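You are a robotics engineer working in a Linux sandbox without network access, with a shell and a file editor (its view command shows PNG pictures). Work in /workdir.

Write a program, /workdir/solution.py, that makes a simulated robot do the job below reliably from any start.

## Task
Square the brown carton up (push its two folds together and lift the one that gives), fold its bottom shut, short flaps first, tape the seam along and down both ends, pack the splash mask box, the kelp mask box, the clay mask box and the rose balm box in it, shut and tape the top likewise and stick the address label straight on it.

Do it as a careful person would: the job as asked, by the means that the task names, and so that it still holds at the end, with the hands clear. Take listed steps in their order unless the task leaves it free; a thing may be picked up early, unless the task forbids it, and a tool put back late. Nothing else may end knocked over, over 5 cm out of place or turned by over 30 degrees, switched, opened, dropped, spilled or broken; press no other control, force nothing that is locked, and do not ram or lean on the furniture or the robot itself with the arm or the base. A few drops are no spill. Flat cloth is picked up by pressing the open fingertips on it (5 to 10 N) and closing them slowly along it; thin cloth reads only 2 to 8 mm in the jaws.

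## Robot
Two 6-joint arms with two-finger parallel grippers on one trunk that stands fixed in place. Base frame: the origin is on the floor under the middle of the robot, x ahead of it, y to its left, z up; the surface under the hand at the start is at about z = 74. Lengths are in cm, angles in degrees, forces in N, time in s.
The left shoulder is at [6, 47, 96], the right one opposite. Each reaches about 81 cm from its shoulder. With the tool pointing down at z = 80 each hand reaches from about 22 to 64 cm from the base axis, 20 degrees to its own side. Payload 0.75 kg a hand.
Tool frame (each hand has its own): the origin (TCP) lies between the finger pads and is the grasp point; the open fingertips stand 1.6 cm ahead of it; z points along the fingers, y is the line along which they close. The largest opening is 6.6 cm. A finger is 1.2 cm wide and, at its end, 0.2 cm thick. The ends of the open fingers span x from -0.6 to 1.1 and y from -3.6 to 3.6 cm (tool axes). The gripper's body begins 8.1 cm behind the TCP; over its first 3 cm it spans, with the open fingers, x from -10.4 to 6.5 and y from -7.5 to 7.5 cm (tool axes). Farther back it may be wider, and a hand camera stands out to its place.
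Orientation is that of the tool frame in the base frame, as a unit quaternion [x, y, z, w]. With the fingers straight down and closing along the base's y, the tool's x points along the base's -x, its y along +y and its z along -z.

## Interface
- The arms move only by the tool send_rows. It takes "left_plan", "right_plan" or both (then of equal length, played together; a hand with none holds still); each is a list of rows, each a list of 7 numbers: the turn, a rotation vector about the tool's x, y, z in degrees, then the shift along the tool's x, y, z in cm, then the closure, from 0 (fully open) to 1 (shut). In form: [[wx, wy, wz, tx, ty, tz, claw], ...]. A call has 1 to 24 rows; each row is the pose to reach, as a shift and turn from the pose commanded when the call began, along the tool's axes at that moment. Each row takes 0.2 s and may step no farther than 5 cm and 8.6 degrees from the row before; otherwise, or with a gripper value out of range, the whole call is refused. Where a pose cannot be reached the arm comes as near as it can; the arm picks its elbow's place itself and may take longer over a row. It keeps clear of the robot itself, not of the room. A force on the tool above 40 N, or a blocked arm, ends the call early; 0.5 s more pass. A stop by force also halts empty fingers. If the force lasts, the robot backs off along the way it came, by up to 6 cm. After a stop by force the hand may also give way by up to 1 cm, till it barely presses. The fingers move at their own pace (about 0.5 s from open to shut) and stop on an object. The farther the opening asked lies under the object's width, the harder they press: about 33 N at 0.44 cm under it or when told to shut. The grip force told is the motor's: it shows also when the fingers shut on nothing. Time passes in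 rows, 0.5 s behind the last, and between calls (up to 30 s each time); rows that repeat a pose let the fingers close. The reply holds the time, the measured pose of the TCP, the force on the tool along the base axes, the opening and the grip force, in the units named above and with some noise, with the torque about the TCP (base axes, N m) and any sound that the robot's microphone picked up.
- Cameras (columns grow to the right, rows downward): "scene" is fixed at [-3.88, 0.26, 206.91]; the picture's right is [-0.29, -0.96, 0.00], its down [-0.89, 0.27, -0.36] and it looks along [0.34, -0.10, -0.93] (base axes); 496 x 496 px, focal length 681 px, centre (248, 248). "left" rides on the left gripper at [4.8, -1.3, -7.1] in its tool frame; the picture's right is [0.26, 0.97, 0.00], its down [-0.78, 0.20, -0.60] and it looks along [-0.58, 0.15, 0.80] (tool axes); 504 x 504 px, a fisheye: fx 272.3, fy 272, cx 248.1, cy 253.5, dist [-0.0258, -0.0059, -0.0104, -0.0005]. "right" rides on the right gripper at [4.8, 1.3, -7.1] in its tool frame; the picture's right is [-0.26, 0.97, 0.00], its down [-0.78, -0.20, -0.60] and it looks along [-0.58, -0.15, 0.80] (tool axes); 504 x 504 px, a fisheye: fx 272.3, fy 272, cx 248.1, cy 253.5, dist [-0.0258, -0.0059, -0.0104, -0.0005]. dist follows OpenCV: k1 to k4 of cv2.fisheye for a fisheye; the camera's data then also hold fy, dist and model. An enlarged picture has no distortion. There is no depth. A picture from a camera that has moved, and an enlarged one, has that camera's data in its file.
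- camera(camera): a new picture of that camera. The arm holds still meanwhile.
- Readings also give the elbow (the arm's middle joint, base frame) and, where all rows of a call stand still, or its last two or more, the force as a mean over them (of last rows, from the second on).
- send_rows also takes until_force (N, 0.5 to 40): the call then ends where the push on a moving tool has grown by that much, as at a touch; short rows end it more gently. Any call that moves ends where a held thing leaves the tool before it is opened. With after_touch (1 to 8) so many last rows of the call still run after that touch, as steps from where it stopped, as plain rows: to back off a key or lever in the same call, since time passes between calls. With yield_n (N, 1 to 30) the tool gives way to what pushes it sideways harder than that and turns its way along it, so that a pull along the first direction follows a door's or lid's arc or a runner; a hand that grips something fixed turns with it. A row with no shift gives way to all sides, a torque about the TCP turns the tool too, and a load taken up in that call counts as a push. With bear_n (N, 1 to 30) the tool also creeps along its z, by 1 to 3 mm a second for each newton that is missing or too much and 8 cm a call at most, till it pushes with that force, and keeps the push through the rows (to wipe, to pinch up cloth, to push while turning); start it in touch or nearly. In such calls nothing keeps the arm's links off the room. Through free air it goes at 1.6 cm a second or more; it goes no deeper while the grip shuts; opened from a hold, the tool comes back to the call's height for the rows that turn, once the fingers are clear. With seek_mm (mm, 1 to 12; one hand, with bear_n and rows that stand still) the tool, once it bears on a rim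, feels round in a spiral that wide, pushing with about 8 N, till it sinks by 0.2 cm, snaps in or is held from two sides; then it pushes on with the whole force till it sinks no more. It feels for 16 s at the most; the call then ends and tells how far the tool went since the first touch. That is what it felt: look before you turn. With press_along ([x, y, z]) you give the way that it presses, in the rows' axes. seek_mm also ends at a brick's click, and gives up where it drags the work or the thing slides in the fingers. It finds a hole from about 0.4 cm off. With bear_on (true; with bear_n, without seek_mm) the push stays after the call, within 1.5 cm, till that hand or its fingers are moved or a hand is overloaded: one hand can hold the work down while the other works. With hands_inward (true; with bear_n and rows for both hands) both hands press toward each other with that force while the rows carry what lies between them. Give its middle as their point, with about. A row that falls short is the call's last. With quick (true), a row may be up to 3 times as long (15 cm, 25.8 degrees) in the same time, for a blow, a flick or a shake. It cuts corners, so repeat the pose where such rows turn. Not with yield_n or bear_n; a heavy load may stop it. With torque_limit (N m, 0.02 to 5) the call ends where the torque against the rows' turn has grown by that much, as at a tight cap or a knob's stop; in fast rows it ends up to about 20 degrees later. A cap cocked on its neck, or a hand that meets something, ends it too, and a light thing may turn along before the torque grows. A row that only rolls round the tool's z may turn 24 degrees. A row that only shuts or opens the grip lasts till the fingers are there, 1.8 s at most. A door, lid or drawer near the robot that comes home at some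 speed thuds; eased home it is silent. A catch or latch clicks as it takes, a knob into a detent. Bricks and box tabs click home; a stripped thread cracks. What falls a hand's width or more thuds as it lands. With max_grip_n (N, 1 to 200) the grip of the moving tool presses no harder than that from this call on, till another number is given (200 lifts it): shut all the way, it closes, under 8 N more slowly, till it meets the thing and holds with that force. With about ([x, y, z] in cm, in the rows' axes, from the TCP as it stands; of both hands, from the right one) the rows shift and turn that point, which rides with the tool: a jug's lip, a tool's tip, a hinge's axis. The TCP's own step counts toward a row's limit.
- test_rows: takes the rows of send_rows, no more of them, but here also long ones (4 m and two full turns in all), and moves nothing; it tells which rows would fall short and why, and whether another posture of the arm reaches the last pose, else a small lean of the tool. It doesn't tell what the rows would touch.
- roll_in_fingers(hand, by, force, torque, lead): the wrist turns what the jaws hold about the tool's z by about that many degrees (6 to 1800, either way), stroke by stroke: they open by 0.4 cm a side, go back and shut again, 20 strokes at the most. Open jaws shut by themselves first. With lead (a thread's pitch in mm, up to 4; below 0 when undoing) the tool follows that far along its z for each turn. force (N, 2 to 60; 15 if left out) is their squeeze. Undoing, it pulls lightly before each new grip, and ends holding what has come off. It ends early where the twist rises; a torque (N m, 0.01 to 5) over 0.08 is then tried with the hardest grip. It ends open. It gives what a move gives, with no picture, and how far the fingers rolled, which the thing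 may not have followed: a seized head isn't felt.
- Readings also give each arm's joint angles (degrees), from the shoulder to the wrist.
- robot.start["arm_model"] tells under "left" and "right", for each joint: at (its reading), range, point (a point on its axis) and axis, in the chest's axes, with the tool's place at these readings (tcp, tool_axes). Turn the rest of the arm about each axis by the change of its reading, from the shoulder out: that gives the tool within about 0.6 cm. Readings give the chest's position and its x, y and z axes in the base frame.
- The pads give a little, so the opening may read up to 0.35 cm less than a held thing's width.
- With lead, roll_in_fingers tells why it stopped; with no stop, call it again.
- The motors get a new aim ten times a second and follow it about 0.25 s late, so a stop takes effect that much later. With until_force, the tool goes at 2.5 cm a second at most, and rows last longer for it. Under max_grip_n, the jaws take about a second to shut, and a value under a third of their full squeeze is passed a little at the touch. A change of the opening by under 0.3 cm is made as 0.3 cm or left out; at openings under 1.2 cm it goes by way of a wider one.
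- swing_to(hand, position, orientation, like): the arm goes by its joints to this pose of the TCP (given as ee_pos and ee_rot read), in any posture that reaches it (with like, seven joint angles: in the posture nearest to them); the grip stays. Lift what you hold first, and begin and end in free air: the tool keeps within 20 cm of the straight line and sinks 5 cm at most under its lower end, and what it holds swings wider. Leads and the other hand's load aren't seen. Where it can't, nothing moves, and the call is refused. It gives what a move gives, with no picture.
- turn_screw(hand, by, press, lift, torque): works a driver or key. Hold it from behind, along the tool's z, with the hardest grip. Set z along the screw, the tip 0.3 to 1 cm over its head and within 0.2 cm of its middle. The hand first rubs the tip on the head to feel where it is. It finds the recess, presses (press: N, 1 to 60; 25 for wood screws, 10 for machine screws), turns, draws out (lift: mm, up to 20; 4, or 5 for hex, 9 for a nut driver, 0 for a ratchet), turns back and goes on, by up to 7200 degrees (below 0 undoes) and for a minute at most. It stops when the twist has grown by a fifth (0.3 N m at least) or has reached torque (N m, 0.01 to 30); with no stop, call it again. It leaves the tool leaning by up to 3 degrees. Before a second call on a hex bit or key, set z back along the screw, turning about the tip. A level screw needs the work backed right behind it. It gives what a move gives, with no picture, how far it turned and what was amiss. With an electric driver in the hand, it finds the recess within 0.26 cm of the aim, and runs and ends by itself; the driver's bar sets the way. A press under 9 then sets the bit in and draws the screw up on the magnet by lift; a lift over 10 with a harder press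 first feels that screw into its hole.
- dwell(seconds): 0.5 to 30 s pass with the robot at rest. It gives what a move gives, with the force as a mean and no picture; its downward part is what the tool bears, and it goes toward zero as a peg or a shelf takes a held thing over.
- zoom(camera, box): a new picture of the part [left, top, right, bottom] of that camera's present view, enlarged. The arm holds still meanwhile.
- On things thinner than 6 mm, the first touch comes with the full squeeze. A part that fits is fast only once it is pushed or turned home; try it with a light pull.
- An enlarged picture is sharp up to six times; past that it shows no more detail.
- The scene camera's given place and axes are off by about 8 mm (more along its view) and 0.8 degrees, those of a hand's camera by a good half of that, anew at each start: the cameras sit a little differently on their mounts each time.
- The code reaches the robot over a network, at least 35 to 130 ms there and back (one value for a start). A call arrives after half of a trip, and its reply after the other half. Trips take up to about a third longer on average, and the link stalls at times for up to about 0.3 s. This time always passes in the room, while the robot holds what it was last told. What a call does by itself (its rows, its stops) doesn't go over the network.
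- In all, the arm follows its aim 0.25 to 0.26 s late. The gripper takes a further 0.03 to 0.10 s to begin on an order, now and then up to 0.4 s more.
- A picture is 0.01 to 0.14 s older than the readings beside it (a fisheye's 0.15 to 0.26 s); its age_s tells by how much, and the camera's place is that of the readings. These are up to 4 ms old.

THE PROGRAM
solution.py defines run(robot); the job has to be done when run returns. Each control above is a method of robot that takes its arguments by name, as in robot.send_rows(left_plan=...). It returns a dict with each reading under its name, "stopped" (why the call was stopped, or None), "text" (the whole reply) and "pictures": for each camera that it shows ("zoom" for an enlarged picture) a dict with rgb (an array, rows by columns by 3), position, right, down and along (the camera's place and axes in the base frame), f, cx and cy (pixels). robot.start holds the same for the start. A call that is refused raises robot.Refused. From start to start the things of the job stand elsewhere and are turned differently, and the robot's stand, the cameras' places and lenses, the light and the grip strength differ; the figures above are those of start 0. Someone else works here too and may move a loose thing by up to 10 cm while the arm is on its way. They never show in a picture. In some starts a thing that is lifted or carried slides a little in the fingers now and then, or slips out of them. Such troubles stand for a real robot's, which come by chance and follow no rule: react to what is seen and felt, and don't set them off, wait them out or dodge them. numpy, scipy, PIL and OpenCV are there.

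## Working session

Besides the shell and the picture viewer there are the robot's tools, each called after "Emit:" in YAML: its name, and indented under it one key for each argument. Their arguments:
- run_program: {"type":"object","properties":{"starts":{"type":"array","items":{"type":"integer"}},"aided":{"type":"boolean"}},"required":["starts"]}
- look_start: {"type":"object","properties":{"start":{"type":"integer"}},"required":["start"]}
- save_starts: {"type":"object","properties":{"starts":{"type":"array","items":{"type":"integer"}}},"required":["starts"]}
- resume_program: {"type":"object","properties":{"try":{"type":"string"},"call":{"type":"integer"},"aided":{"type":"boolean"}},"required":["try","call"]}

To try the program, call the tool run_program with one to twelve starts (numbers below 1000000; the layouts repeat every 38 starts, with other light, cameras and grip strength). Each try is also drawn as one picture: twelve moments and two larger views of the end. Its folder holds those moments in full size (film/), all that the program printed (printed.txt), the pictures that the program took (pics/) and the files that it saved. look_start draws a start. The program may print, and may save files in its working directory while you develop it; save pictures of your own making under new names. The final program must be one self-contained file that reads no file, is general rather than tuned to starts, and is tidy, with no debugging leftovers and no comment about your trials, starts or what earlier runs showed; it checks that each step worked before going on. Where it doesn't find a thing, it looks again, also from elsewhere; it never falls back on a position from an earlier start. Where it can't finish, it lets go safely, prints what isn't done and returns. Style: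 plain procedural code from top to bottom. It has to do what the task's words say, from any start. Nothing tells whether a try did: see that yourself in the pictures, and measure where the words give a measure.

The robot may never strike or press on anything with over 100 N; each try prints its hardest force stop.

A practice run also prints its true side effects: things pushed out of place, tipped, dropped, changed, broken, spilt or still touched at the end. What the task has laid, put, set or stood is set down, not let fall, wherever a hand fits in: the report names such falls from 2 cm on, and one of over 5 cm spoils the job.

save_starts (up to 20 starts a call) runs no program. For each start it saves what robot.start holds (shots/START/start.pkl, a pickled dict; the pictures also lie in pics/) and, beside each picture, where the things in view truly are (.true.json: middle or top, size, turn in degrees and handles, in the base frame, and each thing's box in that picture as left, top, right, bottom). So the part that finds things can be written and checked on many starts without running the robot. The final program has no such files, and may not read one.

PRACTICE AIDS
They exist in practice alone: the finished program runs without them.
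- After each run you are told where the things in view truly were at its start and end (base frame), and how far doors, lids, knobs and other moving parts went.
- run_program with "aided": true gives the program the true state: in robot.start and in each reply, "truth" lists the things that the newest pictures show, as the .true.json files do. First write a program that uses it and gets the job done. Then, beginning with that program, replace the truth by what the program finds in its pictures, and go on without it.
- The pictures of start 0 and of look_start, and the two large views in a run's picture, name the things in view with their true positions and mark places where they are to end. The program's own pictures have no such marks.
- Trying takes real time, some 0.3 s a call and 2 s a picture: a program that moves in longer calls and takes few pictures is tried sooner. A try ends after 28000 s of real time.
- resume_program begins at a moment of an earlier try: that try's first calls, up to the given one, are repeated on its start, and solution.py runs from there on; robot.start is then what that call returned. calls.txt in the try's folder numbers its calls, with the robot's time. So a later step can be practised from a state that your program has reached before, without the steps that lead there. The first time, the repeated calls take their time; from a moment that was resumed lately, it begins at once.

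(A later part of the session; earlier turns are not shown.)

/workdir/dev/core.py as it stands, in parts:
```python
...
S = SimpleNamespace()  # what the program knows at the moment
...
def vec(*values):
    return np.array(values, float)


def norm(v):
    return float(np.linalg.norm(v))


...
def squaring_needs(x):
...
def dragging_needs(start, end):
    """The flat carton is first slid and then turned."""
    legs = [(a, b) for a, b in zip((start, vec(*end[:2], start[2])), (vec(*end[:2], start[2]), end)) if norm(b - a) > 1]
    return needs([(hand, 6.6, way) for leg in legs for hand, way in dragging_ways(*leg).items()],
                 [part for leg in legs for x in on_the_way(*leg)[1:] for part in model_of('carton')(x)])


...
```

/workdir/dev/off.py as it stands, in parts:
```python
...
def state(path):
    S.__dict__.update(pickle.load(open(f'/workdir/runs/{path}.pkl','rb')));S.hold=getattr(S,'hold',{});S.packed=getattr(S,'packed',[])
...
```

```bash
cd /workdir; cat dev/off.py; cat /tmp/sq.py; cat runs/123_start114/log.txt | cut -c1-200 | tail -20; cat dev/dev.py
```

```text
# offline helpers
import sys,glob,pickle,time
exec(''.join(open(f).read() for f in sorted(glob.glob('/workdir/src/*.py'))))
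np.set_printoptions(precision=2,suppress=True,linewidth=170)
def case(run):
    st=pickle.load(open(f'/workdir/runs/{run}/state.pkl','rb'));S.__dict__.update(st);S.table=TABLE;S.parts={};S.spot={}
    views,t=pickle.load(open(f'/workdir/runs/{run}/views.pkl','rb'))
    return [prepare(v) for v in views],t
def mont(ims,cols,path='/workdir/view/a.png',size=None):
    if size: ims=[cv2.resize(i,(size,int(size*i.shape[0]/i.shape[1])),interpolation=cv2.INTER_AREA) for i in ims]
    h=max(i.shape[0] for i in ims);w=max(i.shape[1] for i in ims);rows=-(-len(ims)//cols)
    out=np.zeros((rows*h,cols*w,3),np.uint8)
    for k,i in enumerate(ims):
        if i.ndim==2: i=np.dstack([i]*3)
        out[k//cols*h:k//cols*h+i.shape[0],k%cols*w:k%cols*w+i.shape[1]]=i
    cv2.imwrite(path,out[...,::-1])
def draw(view,parts,around=(),k=2,crop=True,col=(255,0,255)):
    im=cv2.resize(view.rgb,None,fx=k,fy=k,interpolation=cv2.INTER_CUBIC);P=outline(parts)
    ok=facing(view,P,list(parts)+list(around))&in_sight(view,P[:,0],project(view,P[:,0]))
    a=project(view,P[:,0]-.5*P[:,1])*k-.5;b=project(view,P[:,0]+.5*P[:,1])*k-.5
    for p,q in zip(a[ok],b[ok]): cv2.line(im,tuple((p*8).astype(int)),tuple((q*8).astype(int)),col,1,cv2.LINE_AA,3)
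    if crop and ok.any():
        lo=a[ok].min(0);hi=a[ok].max(0);c=(lo+hi)/2;h=(hi-lo).max()/2*1.15+8
        M=np.array([[1,0,h-c[0]],[0,1,h-c[1]]]);im=cv2.warpAffine(im,M.round(),(int(2*h),)*2)
    return im
RUNS=['068_start%d'%s for s in (9,12,17,19,36,20,29,24)];R70=['070_start%d'%s for s in (24,48,41,72)]
import json
def truth0(s):
    t={}
    for f in glob.glob(f'/workdir/shots/{s%38}/pics/000_*.true.json'): t.update({k['name']:k for k in json.load(open(f))['things']})
    return t
def state(path):
    S.__dict__.update(pickle.load(open(f'/workdir/runs/{path}.pkl','rb')));S.hold=getattr(S,'hold',{});S.packed=getattr(S,'packed',[])
def layout(s):
    L,S.near=pickle.load(open('/workdir/dev/layouts.pkl','rb'))[s];S.table=TABLE;S.shape=dict(SHAPES);S.spot={};S.parts={};S.packed=[];S.hold={};S.stuck=[];S.load={h:[] for h in HANDS}
    S.reply={'left_width':6.6,'right_width':6.6};S.zero={h:np.zeros(6) for h in HANDS}
    for n,x in L.items(): note(n,x)
    note_carton(L['carton'],'on its side',2,OPEN)
    points = cloud(others());S.span = points[:, 1].min(), points[:, 1].max() + 4
import sys; L=[int(a) for a in sys.argv[1:]]; sys.argv=sys.argv[:1]; __name__='x'
exec(open('/workdir/dev/mock.py').read())
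del STEPS[3:]
for s in L: mock(s)
 t205.5 l tip[ 33.06  57.27 107.53] lag[-0.07 -0.44 -0.  ] r[ 0.3 -0.4 -0.2] push[0. 0. 0.] F[ 0.   0.  -0.6] w6.6 q[-21. -20. 105.   0.  84.  -1.] 
 t205.5 r tip[ 32.9  -56.75 107.84] lag[ 0.09 -0.07 -0.32] r[ 0.2 -0.4 -0.2] push[0. 0. 0.] F[ 0.7 -0.2  0.5] w6.6 q[-20. -20. 105.   0.  85.   0.] 
see 255.8 [ 37.62 -19.73 -78.21] corner 2.3 [0. 0. 0. 0.] 0.53
   true 255.8 C[37.4, -19.7, 74.2]y-78t0 kw=178 lw=2
squaring room -2.2
TROUBLE there is no place to square the carton up 255.8
 t255.8 l tip[29.83 -5.22 91.68] lag[-0.21 -0.26  1.74] r[ 2.2 -0.7 -0.5] push[0. 0. 0.] F[-1.6  3.1 -1. ] w6.6 q[ 66.  40.  55.  -2.  75. -15.] 
 t255.8 r tip[ 19.02 -39.53  93.38] lag[0.01 0.26 0.04] r[-0.1 -1.   0.4] push[0. 0. 0.] F[1.  0.9 0.8] w6.6 q[ 31. -50. 150.  -0.  67. -15.] 
see 313.3 [ 37.64 -19.74 -78.21] corner 2.1 [0. 0. 0. 0.] 0.53
   true 313.3 C[37.4, -19.7, 74.2]y-78t0 kw=178 lw=2
squaring room -2.2
TROUBLE there is no place to square the carton up 313.3
 t313.3 l tip[29.3  -5.74 93.16] lag[0.33 0.25 0.29] r[-0.4  0.2 -0.5] push[0. 0. 0.] F[-1.4  2.1 -1. ] w6.6 q[ 66.  38.  55.   0.  75. -15.] 
 t313.3 r tip[ 19.24 -39.01  93.03] lag[-0.19 -0.25  0.42] r[0.2 0.3 0.4] push[0. 0. 0.] F[0.5 0.8 0.1] w6.6 q[ 30. -48. 150.   1.  65. -16.] 
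see 372.5 [ 37.58 -19.74 -78.14] corner 2.2 [0. 0. 0. 0.] 0.54
   true 372.5 C[37.4, -19.7, 74.2]y-78t0 kw=178 lw=2
squaring room -2.2
TROUBLE there is no place to square the carton up 372.5
 t372.5 l tip[29.24 -5.88 93.58] lag[ 0.41  0.37 -0.14] r[-0.8 -0.2 -0.7] push[0. 0. 0.] F[-1.5  2.5  0.9] w6.6 q[ 66.  38.  54.   0.  75. -15.] 
 t372.5 r tip[ 18.85 -39.18  93.83] lag[ 0.21 -0.09 -0.39] r[ 0.8 -0.4  0.1] push[0. 0. 0.] F[0.8 0.7 0.8] w6.6 q[ 31. -50. 150.   1.  68. -15.] 


# ======== dev only
import pickle,time,os
np.set_printoptions(precision=2,suppress=True,linewidth=170)
def save(name='state'):
    dwell(.5);pickle.dump({k:v for k,v in S.__dict__.items() if k not in ('robot','reply')},open(name+'.pkl','wb'));print('SAVED',name,S.reply['t'])
def load(robot,path):
    S.__dict__.update(pickle.load(open('/workdir/runs/'+path+'.pkl','rb')));S.robot=robot;S.reply=robot.start
    S.borrowed=getattr(S,"borrowed",False);S.barred=getattr(S,'barred',set());S.taped=getattr(S,'taped',set());S.nudge=getattr(S,'nudge',0);S.peeled=getattr(S,'peeled',False)
    S.point=getattr(S,'point',{h:TIP for h in HANDS})
    if 'left_ee_pos' not in S.reply: dwell(.5)
def slim(v):
    return SimpleNamespace(**{k:x for k,x in v.__dict__.items() if k not in ('tone','depth')})
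def truth(cams=('scene',)):
    t={}
    for c in cams: t.update({k['name']:k for k in S.robot.camera(camera=c).get('truth') or []})
    return t
def log(*a):
    with open('log.txt','a') as f: print(*a,file=f)
def tell(tag='',cams=('scene',)):
    t=truth(cams);o=[]
    for n,v in t.items():
        w=n.split()
        if n=='brown carton': o.insert(0,f"C{v['centre']}y{v['yaw']:.0f}t{v['tilt']}")
        elif n.startswith('brown carton') and 'now' in v and abs(v['now'])>1.5: o.append(''.join(k[0] for k in [w[2].replace('back','k')]+w[3:])+f"={v['now']:.0f}")
    log(tag,S.reply['t'],' '.join(o[:1]+sorted(o[1:])))
def status(h,tag=''):
    log(f"{tag} t{S.reply['t']} {h[0]} tip{tip_of(h)} lag{lag(h)} r{rotvec(pose_of(h)[1]@S.aim[h][1].T).round(1)} push{S.push[h].round(1)} F{vec(*S.reply[h+'_contact_force'])} w{width(h)} q{joints(h).round(0)}",(S.reply['stopped'] or '')[:30])
_take=take
def take(r):
    _take(r)
    odd={k:v for k,v in r.items() if k not in ('text','pictures','truth','t') and v is not None and not any(w in k for w in ('ee_','force','torque','width','joint','elbow','chest','still press','stops so far','stopped in'))}
    if odd and odd!={'heard':'rip'}: log('  !',r['t'],str(odd)[:170])
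_fit=fit
def fit(*a,**k):
    r=_fit(*a,**k);S.last_fit=r;return r
_confirm=confirm
def confirm(name,views):
    x=S.spot[name];ok=_confirm(name,views);log('confirm',S.reply['t'],name[:6],ok,S.spot[name],'d',S.spot[name][:3]-x[:3],'%.2f'%S.last_fit[1]);return ok
_see=see_carton
def see_carton(*a,**k):
    v=_see(*a,**k);log('see',S.reply['t'],S.spot['carton'],'corner %.1f'%S.corner,np.round(S.upper),'%.2f'%S.last_fit[1]);tell('   true');return v
def true_gun(t):
    from scipy.optimize import least_squares
    d=vec(*t['handles'][0])-vec(*t['centre'])
    def res(w):
        M=turn(w);A=M[:,0];y=heading(t['yaw'])
        return np.r_[(M@vec(-9.34,-1.7,0)-d)/.05,(np.degrees(np.arccos(np.clip(M[2,2],-1,1)))-t['tilt'])/.3,(A[0]*y[1]-A[1]*y[0])/(.005*np.hypot(*A[:2])+.002)]
    M=turn(least_squares(res,rotvec(held_gun()[1])).x)
    return vec(*t['centre'])+M@vec(3.15,.77,0),M
def where(tag='',cams=('scene','right','left')):
    t={}
    for c in cams:
        t.update(truth((c,)))
        if 'red tape gun' in t and 'brown carton inside top' in t: break
    if 'brown carton inside top' in t: k=t['brown carton inside top'];S.true_frame=vec(*k['centre'][:2],74+STANCES[S.stance]),about_z(carton_frame()[1][0,0]*0+S.spot['carton'][2]+wrap(k['yaw']-S.spot['carton'][2],180))
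    if 'red tape gun' not in t: return log(tag,'no truth')
    c,M=true_gun(t['red tape gun']);F=getattr(S,'true_frame',carton_frame());r=F[1].T@(c+M@ROLLER-F[0]);G=F[1].T@M;f=carton_frame()
    log(tag,r.round(1),'L%.0f'%np.degrees(np.arctan2(G[0,0],-G[2,0])),'ax',np.degrees(G[::2,2]).round(),'mine',(f[1].T@(attach(held_gun(),(ROLLER,np.eye(3)))[0]-f[0])).round(1),'F',(f[1].T@vec(*S.reply['right_contact_force'])).round(),'w',width('right'),S.heard[-8:]);S.heard=''
```

```bash
cd /workdir; cat src/a_motion.py
```

```text
"""Sets a flat carton up, tapes its bottom, packs four boxes, tapes its top and labels it.

Lengths are in cm, angles in degrees, forces in N. All places are true places in the base frame:
the joints' zero errors and the cameras' mounts are measured first and allowed for from then on.
"""
from itertools import compress, permutations, product
from types import SimpleNamespace

import cv2
import numpy as np
from scipy.sparse import coo_matrix
from scipy.sparse.csgraph import connected_components
from scipy.linalg import block_diag
from scipy.spatial import ConvexHull
from scipy.spatial.transform import Rotation

X, Y, Z = np.eye(3)
TABLE = 74.0
SIDE = {'left': 1, 'right': -1}
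HANDS = tuple(SIDE)
OTHER = {'left': 'right', 'right': 'left'}
S = SimpleNamespace()  # what the program knows at the moment


class Failed(Exception):
    """A step that can't be finished."""


class Slipped(Failed):
    """A thing has slipped out of the fingers."""


# ---------------------------------------------------------------- geometry

def vec(*values):
    return np.array(values, float)


def norm(v):
    return float(np.linalg.norm(v))


def unit(v):
    return v / np.linalg.norm(v, axis=-1, keepdims=True)


def sin(angle):
    return np.sin(np.radians(angle))


def cos(angle):
    return np.cos(np.radians(angle))


def wrap(angle, period=360):
    return (angle + period / 2) % period - period / 2


def heading(yaw):
    return vec(cos(yaw), sin(yaw), 0)


def yaw_of(v):
    return float(np.degrees(np.arctan2(v[1], v[0])))


def turn(rotvec):
    return Rotation.from_rotvec(rotvec, degrees=True).as_matrix()


def rotvec(matrix):
    return Rotation.from_matrix(matrix).as_rotvec(degrees=True)


def about_x(angle):
    c, s = cos(angle), sin(angle)
    return np.array([[1, 0, 0], [0, c, -s], [0, s, c]])


def about_y(angle):
    c, s = cos(angle), sin(angle)
    return np.array([[c, 0, s], [0, 1, 0], [-s, 0, c]])


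def about_z(angle):
    c, s = cos(angle), sin(angle)
    return np.array([[c, -s, 0], [s, c, 0], [0, 0, 1]])


def tool(along, x):
    """The tool's axes with the fingers pointing `along` and the camera's side toward `x`."""
    z = unit(along)
    y = unit(np.cross(z, x))
    return np.column_stack([np.cross(y, z), y, z])


def jaws(along, y):
    """The tool's axes with the fingers pointing `along` and closing along `y`."""
    return tool(along, np.cross(y, along))


def by_tip(tip, axes):
    """The tool's pose that puts the middle of the fingertips at `tip`."""
    return tip - axes @ TIP, axes


def attach(frame, pose):
    return frame[0] + frame[1] @ pose[0], frame[1] @ pose[1]


def invert(pose):
    return -pose[1].T @ pose[0], pose[1].T


# ---------------------------------------------------------------- the arms

TIP = vec(0.25, 0, 1.6)
UPPER, FORE, WRIST = vec(5.95, 0, 30), 30.0, 20.0
REACH = norm(UPPER) + FORE
LIMITS = np.array([[-175, 175], [-104, 70], [2, 178], [-175, 175], [12, 126], [-175, 175]])
FRICTION = vec(0.33, 0.68, 0.52, 0.25, 0.25, 0.35)  # how far each joint trails its aim
STIFFNESS = vec(1.4, 5.4, 4.5, 0.68, 1.6, 0.4)  # N m a degree


def shoulder(hand):
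    return vec(6, 47 * SIDE[hand], 96)


def chain(hand, q):
    """The tool's pose, the joints' axes and a point on each axis."""
    s, base = -SIDE[hand], shoulder(hand)
    r1 = about_z(s * q[0])
    elbow = base + r1 @ about_y(q[1]) @ UPPER
    r3 = r1 @ about_y(q[1] + q[2])
    wrist = elbow + r3[:, 2] * FORE
    r4 = r3 @ about_z(s * q[3])
    axes = r4 @ about_y(q[4]) @ about_z(s * q[5])
    return ((wrist + axes[:, 2] * WRIST, axes),
            np.array([s * Z, r1[:, 1], r1[:, 1], s * r3[:, 2], r4[:, 1], s * axes[:, 2]]),
            np.array([base, base, elbow, wrist, wrist, wrist]))


def forward(hand, q):
    return chain(hand, q)[0]


def slack(hand, pose):
    """How much farther the arm could stretch at this pose."""
    return REACH - norm(pose[0] - WRIST * pose[1][:, 2] - shoulder(hand))


def inverse(hand, pose):
    """The joint angles, with the wrist bent the usual way; an arm that falls short is stretched."""
    s, upper = -SIDE[hand], norm(UPPER)
    w = pose[0] - WRIST * pose[1][:, 2] - shoulder(hand)
    d = min(norm(w), REACH - 0.5)
    crank = np.arctan2(UPPER[0], UPPER[2])
    q2 = np.arctan2(norm(w[:2]), w[2]) - np.arccos((upper ** 2 + d * d - FORE ** 2) / (2 * upper * d))
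    q3 = np.arccos((d * d - upper ** 2 - FORE ** 2) / (2 * upper * FORE))
    m = (about_z(yaw_of(w)) @ about_y(np.degrees(q2 + q3))).T @ pose[1]
    return np.degrees([s * np.arctan2(w[1], w[0]), q2 - crank, q3 + crank, s * np.arctan2(m[1, 2], m[0, 2]),
                       np.arccos(np.clip(m[2, 2], -1, 1)), s * np.arctan2(m[2, 1], -m[2, 0])])


def leeway(hand, poses):
    """How far the arm keeps from its limits on the way through these poses; 5 degrees count as 1 cm."""
    path = poses[:1] + [p for a, b in zip(poses, poses[1:]) for p in between(a, b, count_steps(a, b, 12, 25))]
    q = np.array([inverse(hand, pose) for pose in path])
    if np.abs(np.diff(q, axis=0)).max(initial=0) > 100:
        return -10
    return min((q - LIMITS[:, 0]).min() / 5, (LIMITS[:, 1] - q).min() / 5, *(slack(hand, pose) for pose in path))


def leaning(hand, tip, axes, spare=2.5, most=25):
    """The pose with the fingertips at `tip`, leant toward the shoulder as far as the reach asks for."""
    pivot = unit(np.cross(axes[:, 2], tip - shoulder(hand)))
    for angle in range(most + 1):
        pose = by_tip(tip, turn(angle * pivot) @ axes)
        if slack(hand, pose) > spare:
            break
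    return pose


def levers(hand, q):
    """How the hand's working point shifts (m) for a radian of each joint."""
    (place, axes), joint_axes, points = chain(hand, q)
    return np.cross(joint_axes, place + axes @ S.point[hand] - points) / 100


def read_joints(hand, reply):
    return np.delete(np.array(reply[hand + '_joint angles'], float), 2)


def read_pose(hand, reply):
    return vec(*reply[hand + '_ee_pos']), Rotation.from_quat(reply[hand + '_ee_rot']).as_matrix()


def true_pose(hand, reply, zero):
    """Where the tool is, given the joints' zero errors."""
    q = read_joints(hand, reply)
    (p, axes), (p0, axes0), (p1, axes1) = read_pose(hand, reply), forward(hand, q), forward(hand, q + zero)
    return p + p1 - p0, axes1 @ axes0.T @ axes


def joints(hand):
    return read_joints(hand, S.reply) + S.zero[hand]


def pose_of(hand):
    return true_pose(hand, S.reply, S.zero[hand])


def tip_of(hand):
    place, axes = pose_of(hand)
    return place + axes @ TIP


def lag(hand):
    """How far the hand's working point is from its aim."""
    place, axes = pose_of(hand)
    return S.aim[hand][0] - place + (S.aim[hand][1] - axes) @ S.point[hand]


def width(hand):
    return S.reply[hand + '_width']


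def take(reply):
    S.reply = reply
    S.heard += reply.get('heard') or ''


def begin(robot):
    S.robot, S.reply, S.heard = robot, robot.start, ''
    S.zero = {hand: np.zeros(6) for hand in HANDS}
    S.mount = {camera: np.zeros(6) for camera in HANDS + ('scene',)}
    S.claw, S.point = {hand: 0.0 for hand in HANDS}, {hand: TIP for hand in HANDS}
    S.load, S.hold, S.packed, S.carrying, S.borrowed = {hand: [] for hand in HANDS}, {}, [], {}, False
    S.table, S.shape, S.spot, S.parts, S.stuck, S.taped, S.barred = TABLE, dict(SHAPES), {}, {}, [], set(), set()
    S.aim, S.order, S.lead, S.push, S.nudge, S.peeled = {}, {}, {}, {}, 0.0, False
    for hand in HANDS:
        forget(hand)


def forget(hand):
    """Takes the hand's present pose for its aim."""
    S.aim[hand], S.order[hand] = pose_of(hand), read_pose(hand, S.reply)
    S.lead[hand], S.push[hand] = np.zeros(6), np.zeros(3)


def order_for(hand, q, lead, push):
    """The pose to command so that the soft joints come to q while the working point gives that push."""
    return forward(hand, q - S.zero[hand] + lead + levers(hand, q) @ push / STIFFNESS)


def between(a, b, n):
    swing = rotvec(b[1] @ a[1].T)
    return [(a[0] + (b[0] - a[0]) * k / n, turn(swing * k / n) @ a[1]) for k in range(1, n + 1)]


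def count_steps(a, b, step, angle):
    return max(1, int(np.ceil(max(norm(b[0] - a[0]) / step, norm(rotvec(b[1] @ a[1].T)) / angle) - 1e-6)))


def send(paths, claws=None, pushes=None, **options):
    """Plays a list of poses for each hand together; pushes are eased in. False if it was stopped."""
    n = max(len(path) for path in paths.values())
    S.claw.update(claws or {})
    rows = {hand: [] for hand in paths}
    last = {hand: (inverse(hand, S.aim[hand]), S.order[hand]) for hand in paths}
    for k in range(n):
        now = {}
        for hand, path in paths.items():
            q = inverse(hand, path[min(k, len(path) - 1)])
            S.lead[hand] = np.clip(S.lead[hand] + 3 * (q - last[hand][0]), -FRICTION, FRICTION)
            if pushes and hand in pushes:
                S.push[hand] = S.push[hand] + (pushes[hand] - S.push[hand]) / (n - k)
            now[hand] = q, order_for(hand, q, S.lead[hand], S.push[hand])
        parts = max(count_steps(last[hand][1], now[hand][1], 4.9, 8.5) for hand in paths)
        for hand in paths:
            rows[hand] += between(last[hand][1], now[hand][1], parts)
        last = now
    for first in range(0, len(next(iter(rows.values()))), 24):
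        plans, batch = {}, {hand: rows[hand][first:first + 24] for hand in paths}
        for hand in paths:
            place, axes = S.order[hand]
            plans[hand + '_plan'] = [[*rotvec(axes.T @ a).tolist(), *(axes.T @ (p - place)).tolist(),
                                      float(S.claw[hand])] for p, a in batch[hand]]
        take(S.robot.send_rows(**plans, **options))
        S.order.update({hand: batch[hand][-1] for hand in paths})
        stopped = S.reply['stopped'] or any('out of reach' in key for key in S.reply)
        for hand in HANDS if stopped else ():
            forget(hand)
        for hand, name in S.carrying.items():
            if width(hand) < 1 or 'left the tool' in str(stopped):
                raise Slipped(f'the {name} slipped out of the fingers')
        if stopped:
            return False
    S.aim.update({hand: path[-1] for hand, path in paths.items()})
    return True


def move(goals, step=4.0, angle=7.0, hold=0, **options):
    """Moves the hands together on straight lines; each goal is a pose or a list of poses."""
    goals = {hand: goal if isinstance(goal, list) else [goal] for hand, goal in goals.items()}
    paths = {hand: [S.aim[hand]] for hand in goals}
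    for poses in zip(*goals.values()):
        n = max(count_steps(path[-1], pose, step, angle) for path, pose in zip(paths.values(), poses))
        for path, pose in zip(paths.values(), poses):
            path += between(path[-1], pose, n)
    return send({hand: path[1:] + path[-1:] * hold for hand, path in paths.items()}, **options)


def shifted(pose, by):
    return pose[0] + by, pose[1]


def shift(hand, by, **options):
    return move({hand: shifted(S.aim[hand], by)}, **options)


def grip(hand, claw, force=200):
    send({hand: [S.aim[hand]]}, {hand: claw}, max_grip_n=force)


def dwell(seconds):
    take(S.robot.dwell(seconds=seconds))


def settle(*hands, within=0.15, tries=3):
    """Takes up the lag of hands that stand in free air."""
    for _ in range(tries):
        off = [hand for hand in hands if norm(lag(hand)) > within
               or norm(rotvec(S.aim[hand][1] @ pose_of(hand)[1].T)) > 0.8]
        if not off:
            return
        for hand in off:
            q = inverse(hand, pose_of(hand))
            S.order[hand] = order_for(hand, q, S.lead[hand], S.push[hand])
            rest = inverse(hand, S.aim[hand]) - q
            S.lead[hand] = np.where(np.abs(rest) > 0.08, FRICTION * np.sign(rest), S.lead[hand])
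        send({hand: [S.aim[hand]] for hand in off})


def go(goals, **options):
    """Moves through free air and ends on the spot; an arm that falls short on the way goes on once more."""
    if not move(goals, **options) and (S.reply['stopped'] or not move(goals, **options)):
        raise Failed('a hand met something on its way')
    settle(*goals)


def needed_push(hand, most):
    """The push that would take up the hand's lag."""
    arm = levers(hand, joints(hand))
    give = 100 * arm.T @ np.diag(np.radians(1 / STIFFNESS)) @ arm
    push = S.push[hand] + 0.8 * np.linalg.solve(give + 0.08 * np.eye(3), lag(hand))
    return push * min(1, most / (norm(push) + 1e-9))


def work(goals, most, step=1.0, angle=5.0):
    """Follows lists of poses against a load, with the push that it takes but `most` at the most."""
    for poses in zip(*goals.values()):
        if not move(dict(zip(goals, poses)), step, angle, pushes={h: needed_push(h, most) for h in goals}):
            return False
    return True


def ease(*hands):
    """Takes the push off."""
    send({hand: [S.aim[hand]] * 2 for hand in hands}, pushes={hand: np.zeros(3) for hand in hands})


def joint_path(hand, postures):
    """The poses on the way from the hand's aim through these postures, straight in the joints."""
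    path, a = [], inverse(hand, S.aim[hand])
    for b in postures:
        n, part = 0, None
        while not part or any(count_steps(p, q, 4.2, 7.5) > 1 for p, q in zip(part, part[1:])):
            n += 1 + n // 4
            part = [forward(hand, a + (b - a) * k / n) for k in range(n + 1)]
        path, a = path + part[1:], b
    return path


def swing(postures):
    """Goes through free air by the joints; each hand has a list of postures."""
    if not send({hand: joint_path(hand, own) for hand, own in postures.items()}):
        raise Failed('a hand met something on its way')
```

```bash
cd /workdir; cat src/f_carton.py
```

```text
# ---------------------------------------------------------------- watching the carton

def carton_frame():
    return on_table('carton', S.spot['carton'])


def watch():
    """Pictures of the carton from the scene camera and from both hands."""
    middle = cloud(S.parts['carton']).mean(0)
    for hand in HANDS:
        travel(hand, watching(hand, middle, 30, 26))
        grip(hand, 0)
    return glance(middle, 24, *HANDS)


def carton_model(x):
    """The carton's parts, given its x, y, yaw and corner and the angles of its upper flaps."""
    return placed(carton_shape(S.stance, x[3], x[4:]), *on_table('carton', x[:3]))


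def fit_carton(x, flaps, views):
    """Fits the carton's body, then each of these upper flaps from all angles, then the whole."""
    x, around = np.array(x), others('carton', 'others')
    firm = [i for i in range(12) if i - 4 not in flaps]
    x[:4] = fit(lambda y: [carton_model(np.r_[y, x[4:]])[i] for i in firm], x[:4], (1.2, 1.2, 4, 3), views, around)[0]
    body = [carton_model(x)[i] for i in firm]
    for k in flaps:
        tries = [fit(lambda y: carton_model(np.r_[x[:4], [y[0]] * 4])[4 + k:5 + k], [angle], [5], views, body, (1, 0.3))
                 for angle in [x[4 + k], *range(-60, 110, 12)]]
        x[4 + k] = max(tries, key=lambda t: t[1] - abs(t[0][0] - x[4 + k]) / 600)[0][0]
    return fit(carton_model, x, (0.3, 0.3, 1, 1) + (1.5 if flaps else 0.01,) * 4, views, around, (1, 0.3))


def see_carton(flaps=(), changes=(0, -12, 12)):
    """Measures the carton's place and corner and the angles of these upper flaps. If it isn't as
    expected it is sought nearby, with its corner changed by so much."""
    for _ in range(2):
        views, expected = watch(), np.r_[S.spot['carton'], S.corner, S.upper]
        results = [fit_carton(expected, flaps, views)]
        for corner in S.corner + vec(*changes):
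            if max(support for _, support in results) < 0.47:
                guesses = search(lambda y: carton_model(np.r_[y, corner, S.upper]), expected, 12,
                                 S.shape['carton'][2], views, 2)
                results += [fit_carton(np.r_[guess, corner, S.upper], flaps, views) for guess in guesses]
        x, support = max(results, key=lambda result: result[1])
        S.last_fit = x, support #dev
        if support > 0.34:
            note_carton(x, S.stance, x[3], x[4:])
            return views
    raise Failed('the carton does not look as it should')


def find_stance(*options):
    """Finds out in which of these stances, each near a spot, the carton has come to rest."""
    views, results = watch(), []
    for spot, stance in options:
        note_carton(spot, stance, 90, OPEN)
        results += [(*fit_carton(np.r_[guess, 90, OPEN], (), views), stance)
                    for guess in search(model_of('carton'), spot, 16, S.shape['carton'][2], views, 3)]
    x, _, stance = max(results, key=lambda result: result[1])
    log('stance', [(r[2], '%.2f' % r[1]) for r in results], x) #dev
    note_carton(x, stance, x[3], OPEN)


# ---------------------------------------------------------------- squaring the carton

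def dragging_ways(start, end):
    """The open fingertips on the flat carton: one hand to slide it, or both to turn it as well."""
    spots = {'right': 7.5} if abs(end[2] - start[2]) < 1 else {'left': -6, 'right': 21}
    frames = [standing(start + (end - start) * share, 'on its side') for share in np.linspace(0, 1, 4)]
    return {hand: [leaning(hand, place + axes @ vec(along, 0, 0.9), tool(-Z, -axes[:, 1]), 2, 10)
                   for place, axes in frames] for hand, along in spots.items()}


def drag_carton(x):
    """Slides the flat carton over the table under the fingertips."""
    seen = S.spot['carton']
    ways = dragging_ways(seen, x)
    park(*(set(HANDS) - set(ways)))
    for hand, way in ways.items():
        grip(hand, 0)
        travel(hand, shifted(way[0], 9 * Z))
    if not confirm('carton', glance(carton_frame()[0], 28, *ways)) or norm(S.spot['carton'] - seen) > 2:
        return
    go({hand: shifted(way[0], 1.2 * Z) for hand, way in ways.items()})
    move({hand: way[0] for hand, way in ways.items()}, step=0.5, hold=2, pushes={hand: -7 * Z for hand in ways})
    for k in (1, 2, 3):
        move({hand: way[k] for hand, way in ways.items()}, step=1.2, angle=3, hold=2 * (k == 3),
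             pushes={hand: -7 * Z + 3 * unit(way[3][0] - way[0][0]) for hand, way in ways.items()})
    for hand in ways: status(hand, 'dragged') #dev
    note('carton', x)
    ease(*ways)
    move({hand: shifted(S.aim[hand], 9 * Z) for hand in ways})
    see_carton(changes=(0,))


HOOK, FORK = 1.75, 3.5  # the right hand's openings: the lower fingertip is level with the fold's crease, or well under it


def fold_pose(frame, hand, corner, opening, out=0.0, up=0.0):
    """The hand at its fold of the carton, which stands open by that corner. The left fingertips bar the
    way on the table; the right fold lies between the right ones, the upper one on the carton."""
    if hand == 'left':
        pitch = np.interp(corner, (35, 60), (72, 44))
        tip = vec(-LENGTH / 2 - 0.65 - out, 0, 0.85 * cos(pitch) + up)
        axes = tool(cos(pitch) * X - sin(pitch) * Z, -X)
    else:
        pitch = np.interp(corner, (8, 45), (75, 64))
        axes = jaws(-cos(pitch) * X - sin(pitch) * Z, Z)
        under, slope = opening * cos(pitch) - CARD, max(corner, pitch)
        tip = vec(LENGTH / 2 + BREADTH * cos(corner) + (CARD - under * cos(slope)) / sin(slope) + out, 0,
                  CARD + BREADTH * sin(corner) - under + up) + opening / 2 * axes[:, 1]
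    return leaning(hand, frame[0] + frame[1] @ tip, frame[1] @ axes, 1.5, 12)


def hardest_squeeze(frame):
    """The push on the folds that winds no joint up by more than 6.2 degrees."""
    postures = {hand: inverse(hand, fold_pose(frame, hand, 0, HOOK)) for hand in HANDS}
    return 6.2 / max(np.abs(levers(hand, q) @ frame[1][:, 0] / STIFFNESS).max() for hand, q in postures.items())


def take_folds(frame, opening, first):
    """Sets the left fingertips on the table and the right ones over the fold, presses the carton down to
    the first corner and closes in. Returns each hand's pose by the corner, corrected by what was felt."""
    u = frame[1][:, 0]
    for height in (1.2, 0.3):
        go({hand: fold_pose(frame, hand, max(2, S.corner), opening, 0.8, height) for hand in HANDS}, step=0.8)
    pushes = {'left': -4 * Z, 'right': -3 * Z * (first == 0)}
    move({hand: fold_pose(frame, hand, first, opening, 0.8, -0.2) for hand in HANDS}, step=0.3, hold=2, pushes=pushes)
    up = {hand: -0.2 - lag(hand)[2] for hand in HANDS}
    move({hand: fold_pose(frame, hand, first, opening, -0.5, up[hand]) for hand in HANDS}, step=0.3, hold=2,
         pushes={hand: pushes[hand] + 3 * SIDE[hand] * u for hand in HANDS})
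    out = {hand: -0.5 + SIDE[hand] * lag(hand) @ u for hand in HANDS}
    log('level', vec(*up.values()), 'out', vec(*out.values()), first, width('right')); tell() #dev
    return lambda hand, corner: fold_pose(frame, hand, corner, opening, out[hand], up[hand])


LIFT = (0, 2, 5, 8, 12, 18, 28, 44, 60, 75, 86), (17, 17, 17, 17, 16, 14, 12, 8, 6, 5, 4)  # corners and pushes


def lift(frame, pose_at, corners):
    """Pushes the folds together and lifts the right one through these corners. If the carton tilts up
    instead, or a hand slides over it, the hands come back and False is returned."""
    u, most, spans = frame[1][:, 0], hardest_squeeze(frame), []
    for corner in corners:
        goals = {hand: pose_at(hand, corner) for hand in HANDS}
        force = min(most, np.interp(corner, *LIFT)) * (min(1, (corner - corners[0] + 6) / 35) if corners[0] else 1)
        push = force * unit(goals['left'][0] - goals['right'][0])
        moved = move(goals, step=0.5 if corner < 18 else 1, angle=4, hold=3 * (corner == 0),
                     pushes={'left': -(push @ u) * u - 5 * Z, 'right': push - 2 * Z * (corner == 0)})
        spans.append((lag('left') - lag('right')) @ u)
        if not moved or max(norm(lag(hand)) for hand in HANDS) > 2.8:
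            log('lift slides', corner, vec(*spans), S.nudge); status('left'); status('right'); tell() #dev
            S.nudge = min(1, S.nudge + 0.45 * (norm(lag('right')) > 2.8))
            return False
        if spans[-1] - spans[0] > 2.2:
            log('lift tilts', corner, vec(*spans), S.nudge); status('left'); status('right'); tell() #dev
            S.nudge = max(-0.5, S.nudge - 0.35)
            move({'right': [pose_at('right', back) for back in corners[len(spans) - 2::-1]]}, step=1)
            return False
    log('lifted', vec(*spans)); status('right'); tell() #dev
    return True


def bend_over(frame, pose_at):
    """The right hand bears on the top corner and takes the walls far past square, so that they
    spring back to square."""
    u = frame[1][:, 0]
    move({'right': shifted(pose_at('right', 90), -0.2 * Z)}, step=0.3, hold=2, pushes={'right': -3 * u - 7 * Z})
    status('right', 'bears'); tell() #dev
    move({'left': [shifted(S.aim['left'], by) for by in (2 * Z - 2 * u, 18 * Z - 12 * u)]}, pushes={'left': 0 * Z})
    status('right', 'alone'); tell() #dev
    up = (-0.3 - lag('right')[2]) * Z
    for corner, along, down in ((100, 3, 7), (115, 1.5, 6), (134, 0, 5)):
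        move({'right': [shifted(pose_at('right', a), up) for a in (corner - 7, corner)]}, step=0.8,
             pushes={'right': -along * u - down * Z})
        status('right', corner); tell() #dev
    dwell(20)
    move({'right': [shifted(pose_at('right', a), up) for a in range(128, 94, -8)]}, step=0.8, pushes={'right': -2 * Z})


def lift_fold():
    """A flat carton is opened part of the way, with a fingertip in its crease. One that stands open is
    taken in the fork of the fingers, since the crease would nip a fingertip, and squared up."""
    seen, flat = S.spot['carton'], S.corner < 14
    opening, first = (HOOK, 0) if flat else (FORK, S.corner - 3.5)
    for hand, wide in (('left', 0), ('right', opening + flat * S.nudge)):
        grip(hand, 1 - wide / 6.6)
        travel(hand, fold_pose(carton_frame(), hand, S.corner, opening, 2, 9))
    if not confirm('carton', glance(carton_frame()[0], 28, *HANDS)) or norm(S.spot['carton'] - seen) > 2:
        return
    frame = carton_frame()
    pose_at = take_folds(frame, opening, first)
    lifted = lift(frame, pose_at, [first] + [corner for corner in LIFT[0] if first < corner <= (60 if flat else 90)])
    if lifted and not flat:
        bend_over(frame, pose_at)
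        shift('right', 3 * Z, step=0.5, pushes={'right': 0 * Z})
        shift('right', 8 * Z)
    else:
        if lifted:
            move({'right': [pose_at('right', corner) for corner in (48, 36)]}, step=1, pushes={hand: 0 * Z for hand in HANDS})
        move({hand: shifted(pose_of(hand), 1.5 * Z - 2 * SIDE[hand] * frame[1][:, 0]) for hand in HANDS}, step=0.8,
             pushes={hand: 0 * Z for hand in HANDS})
        move({hand: shifted(S.aim[hand], 8 * Z) for hand in HANDS})
    expected = S.corner if not lifted else 25 if flat else 90
    note_carton(S.spot['carton'], 'on its side', expected, OPEN)
    see_carton(changes=[corner - expected for corner in sorted(range(2, 105, 11), key=lambda c: abs(c - expected))])


# ---------------------------------------------------------------- standing it on its flaps

def standing_way(start, corner, end):
    """The left hand's poses that take the carton from its side onto its flaps, and the carton's.
    The fingers lie on the flap at the slant that leaves the most room."""
    first = attach(start, (BREADTH / 2 * vec(cos(corner), 0, sin(corner)) + CARD * Z, np.column_stack([X, Z, -Y])))
    parts = carton_parts(corner, OPEN, OPEN)
    points, frames, ways = cloud(parts), [first], []
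    for place, axes in [first] + between(first, end, 8):
        frames.append((vec(*place[:2], S.table + 3 - (points @ axes[2]).min()), axes))
    for slant in (42, 35, 50, 25, 60):
        hold = attach((parts[6][1], parts[6][2] * vec(-1, -1, 1)), by_tip(vec(-1.8, 0, 3.8), jaws(about_y(-slant) @ -Z, Y)))
        way = [attach(frame, hold) for frame in frames + [end]]
        place, axes = way[0]
        inside = place, turn(15 * np.cross(Z, axes[:, 2])) @ axes
        before = shifted(inside, -2.5 * axes[:, 2] - 3.5 * start[1][:, 1])
        ways.append([shifted(before, 9 * Z), before, inside, *way, shifted(way[-1], 3 * Z - 7 * way[-1][1][:, 2])])
    return max(ways, key=lambda way: min(2.5, needs([('left', 4.6, way)], [])[0])), frames


def stand_carton(x):
    """Turns the carton from its side onto its top flaps by the upper one of its bottom flaps."""
    for _ in range(5):
        way, start = standing_way(carton_frame(), S.corner, standing(x, 'on its flaps'))[0], S.spot['carton']
        park('right')
        grip('left', 0.3)
        travel('left', way[0])
        go({'left': way[1]})
        if move({'left': way[2:4]}, step=2):
            settle('left')
            grip('left', 1)
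        status('left', 'pinched') #dev
        if not 0.08 < width('left') < 0.9:
            grip('left', 0.3)
            move({'left': way[2::-1]})
            see_carton()
            continue
        held = move({'left': way[4:-2]}, step=2, angle=5)
        if held:
            settle('left')
            held = width('left') > 0.08 and move({'left': shifted(way[-2], -0.2 * Z)}, step=0.8) and width('left') > 0.08
        status('left', 'down'); tell() #dev
        grip('left', 0.3)
        shift('left', (3 if held else 12) * Z - 7 * S.aim['left'][1][:, 2])
        note_carton(x, 'on its flaps', S.corner, OPEN)
        if not held:
            print('Trouble: the carton slipped out of the fingers.')
            find_stance((start, 'on its side'), (x, 'on its flaps'))
        if S.stance == 'on its flaps':
            see_carton(flaps=range(4))
            return
    raise Failed('the carton could not be stood on its flaps')
```

```bash
cd /workdir; cat > /tmp/a.py <<'E'
exec(open('/workdir/dev/off.py').read())
state('123_start114/s1')
S.reply={'left_width':6.6,'right_width':6.6}
print(S.spot,S.near,S.zero,S.stuck)
here = S.spot['carton']
spots = [vec(x, y, here[2] + turned) for x in np.arange(S.near + 8, 56, 2.0) for y in np.arange(-20, 8, 2.0)
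         for turned in (0, 12, -12, 24, -24, 36, -36)]
spots.sort(key=lambda x: norm(x[:2] - here[:2]) + abs(x[2] - here[2]))
t=time.process_time()
for x in spots:
    r=squaring_needs(x)[0]
    if r>0: print(x,'%.2f'%r,'%.2f'%dragging_needs(here,x)[0])
print(time.process_time()-t)
E
python3 /tmp/a.py | cut -c1-600 | head -120
```

```text
{'carton': array([ 37.6 , -19.72, -78.21]), 'feeder': array([  56.42,   14.16, -103.62]), 'gun': array([ 45.92, -50.59,  13.09]), 'splash mask box': array([34.98, -3.01, -1.63]), 'kelp mask box': array([60.97, -9.93, 70.79]), 'clay mask box': array([35.29,  8.92, 39.78]), 'rose balm box': array([30.91, 23.19, 79.83])} 22.304049466117984 {'left': array([-0.74, -0.61, -0.13,  1.52,  1.04,  5.41]), 'right': array([ 0.19, -0.33, -0.36, -0.34,  0.89,  3.02])} []
[ 40.3  -10.   -78.21] 0.33 3.42
[ 44.3  -12.   -78.21] 0.09 2.50
[ 46.3  -14.   -78.21] 0.07 1.71
[ 42.3  -10.   -78.21] 0.38 3.29
[ 48.3  -18.   -78.21] 0.33 0.10
[ 48.3  -16.   -78.21] 0.34 0.34
[ 44.3  -10.   -78.21] 0.17 3.15
[ 40.3   -8.   -78.21] 0.34 3.17
[ 42.3   -8.   -78.21] 0.39 2.69
[ 40.3   -6.   -78.21] 0.35 2.10
[ 42.3   -6.   -78.21] 0.43 1.63
[ 38.3  -12.   -90.21] 0.29 1.35
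[ 38.3  -10.   -90.21] 0.30 1.43
[ 44.3  -12.   -66.21] 0.06 -0.55
[ 38.3   -8.   -90.21] 0.31 1.40
[ 44.3  -10.   -66.21] 0.13 0.13
[ 42.3   -8.   -66.21] 0.02 1.35
[ 44.3   -8.   -66.21] 0.14 0.14
[ 38.3   -6.   -90.21] 0.33 2.13
[ 38.3   -4.   -90.21] 0.34 0.63
[  38.3   -16.   -102.21] 0.29 -2.10
[  36.3   -16.   -102.21] 0.23 -1.11
[ 40.3   -4.   -90.21] 0.07 0.16
[  40.3   -16.   -102.21] 0.67 -3.14
[  42.3   -18.   -102.21] 0.05 -5.90
[  38.3   -14.   -102.21] 0.30 -0.39
[  36.3   -14.   -102.21] 0.25 -0.02
[  42.3   -16.   -102.21] 0.59 -4.23
[  40.3   -14.   -102.21] 0.46 -1.46
[  44.3   -16.   -102.21] 0.12 -5.35
[  36.3   -12.   -102.21] 0.27 0.79
[  36.3   -10.   -102.21] 0.22 0.79
18.674403728999998
```

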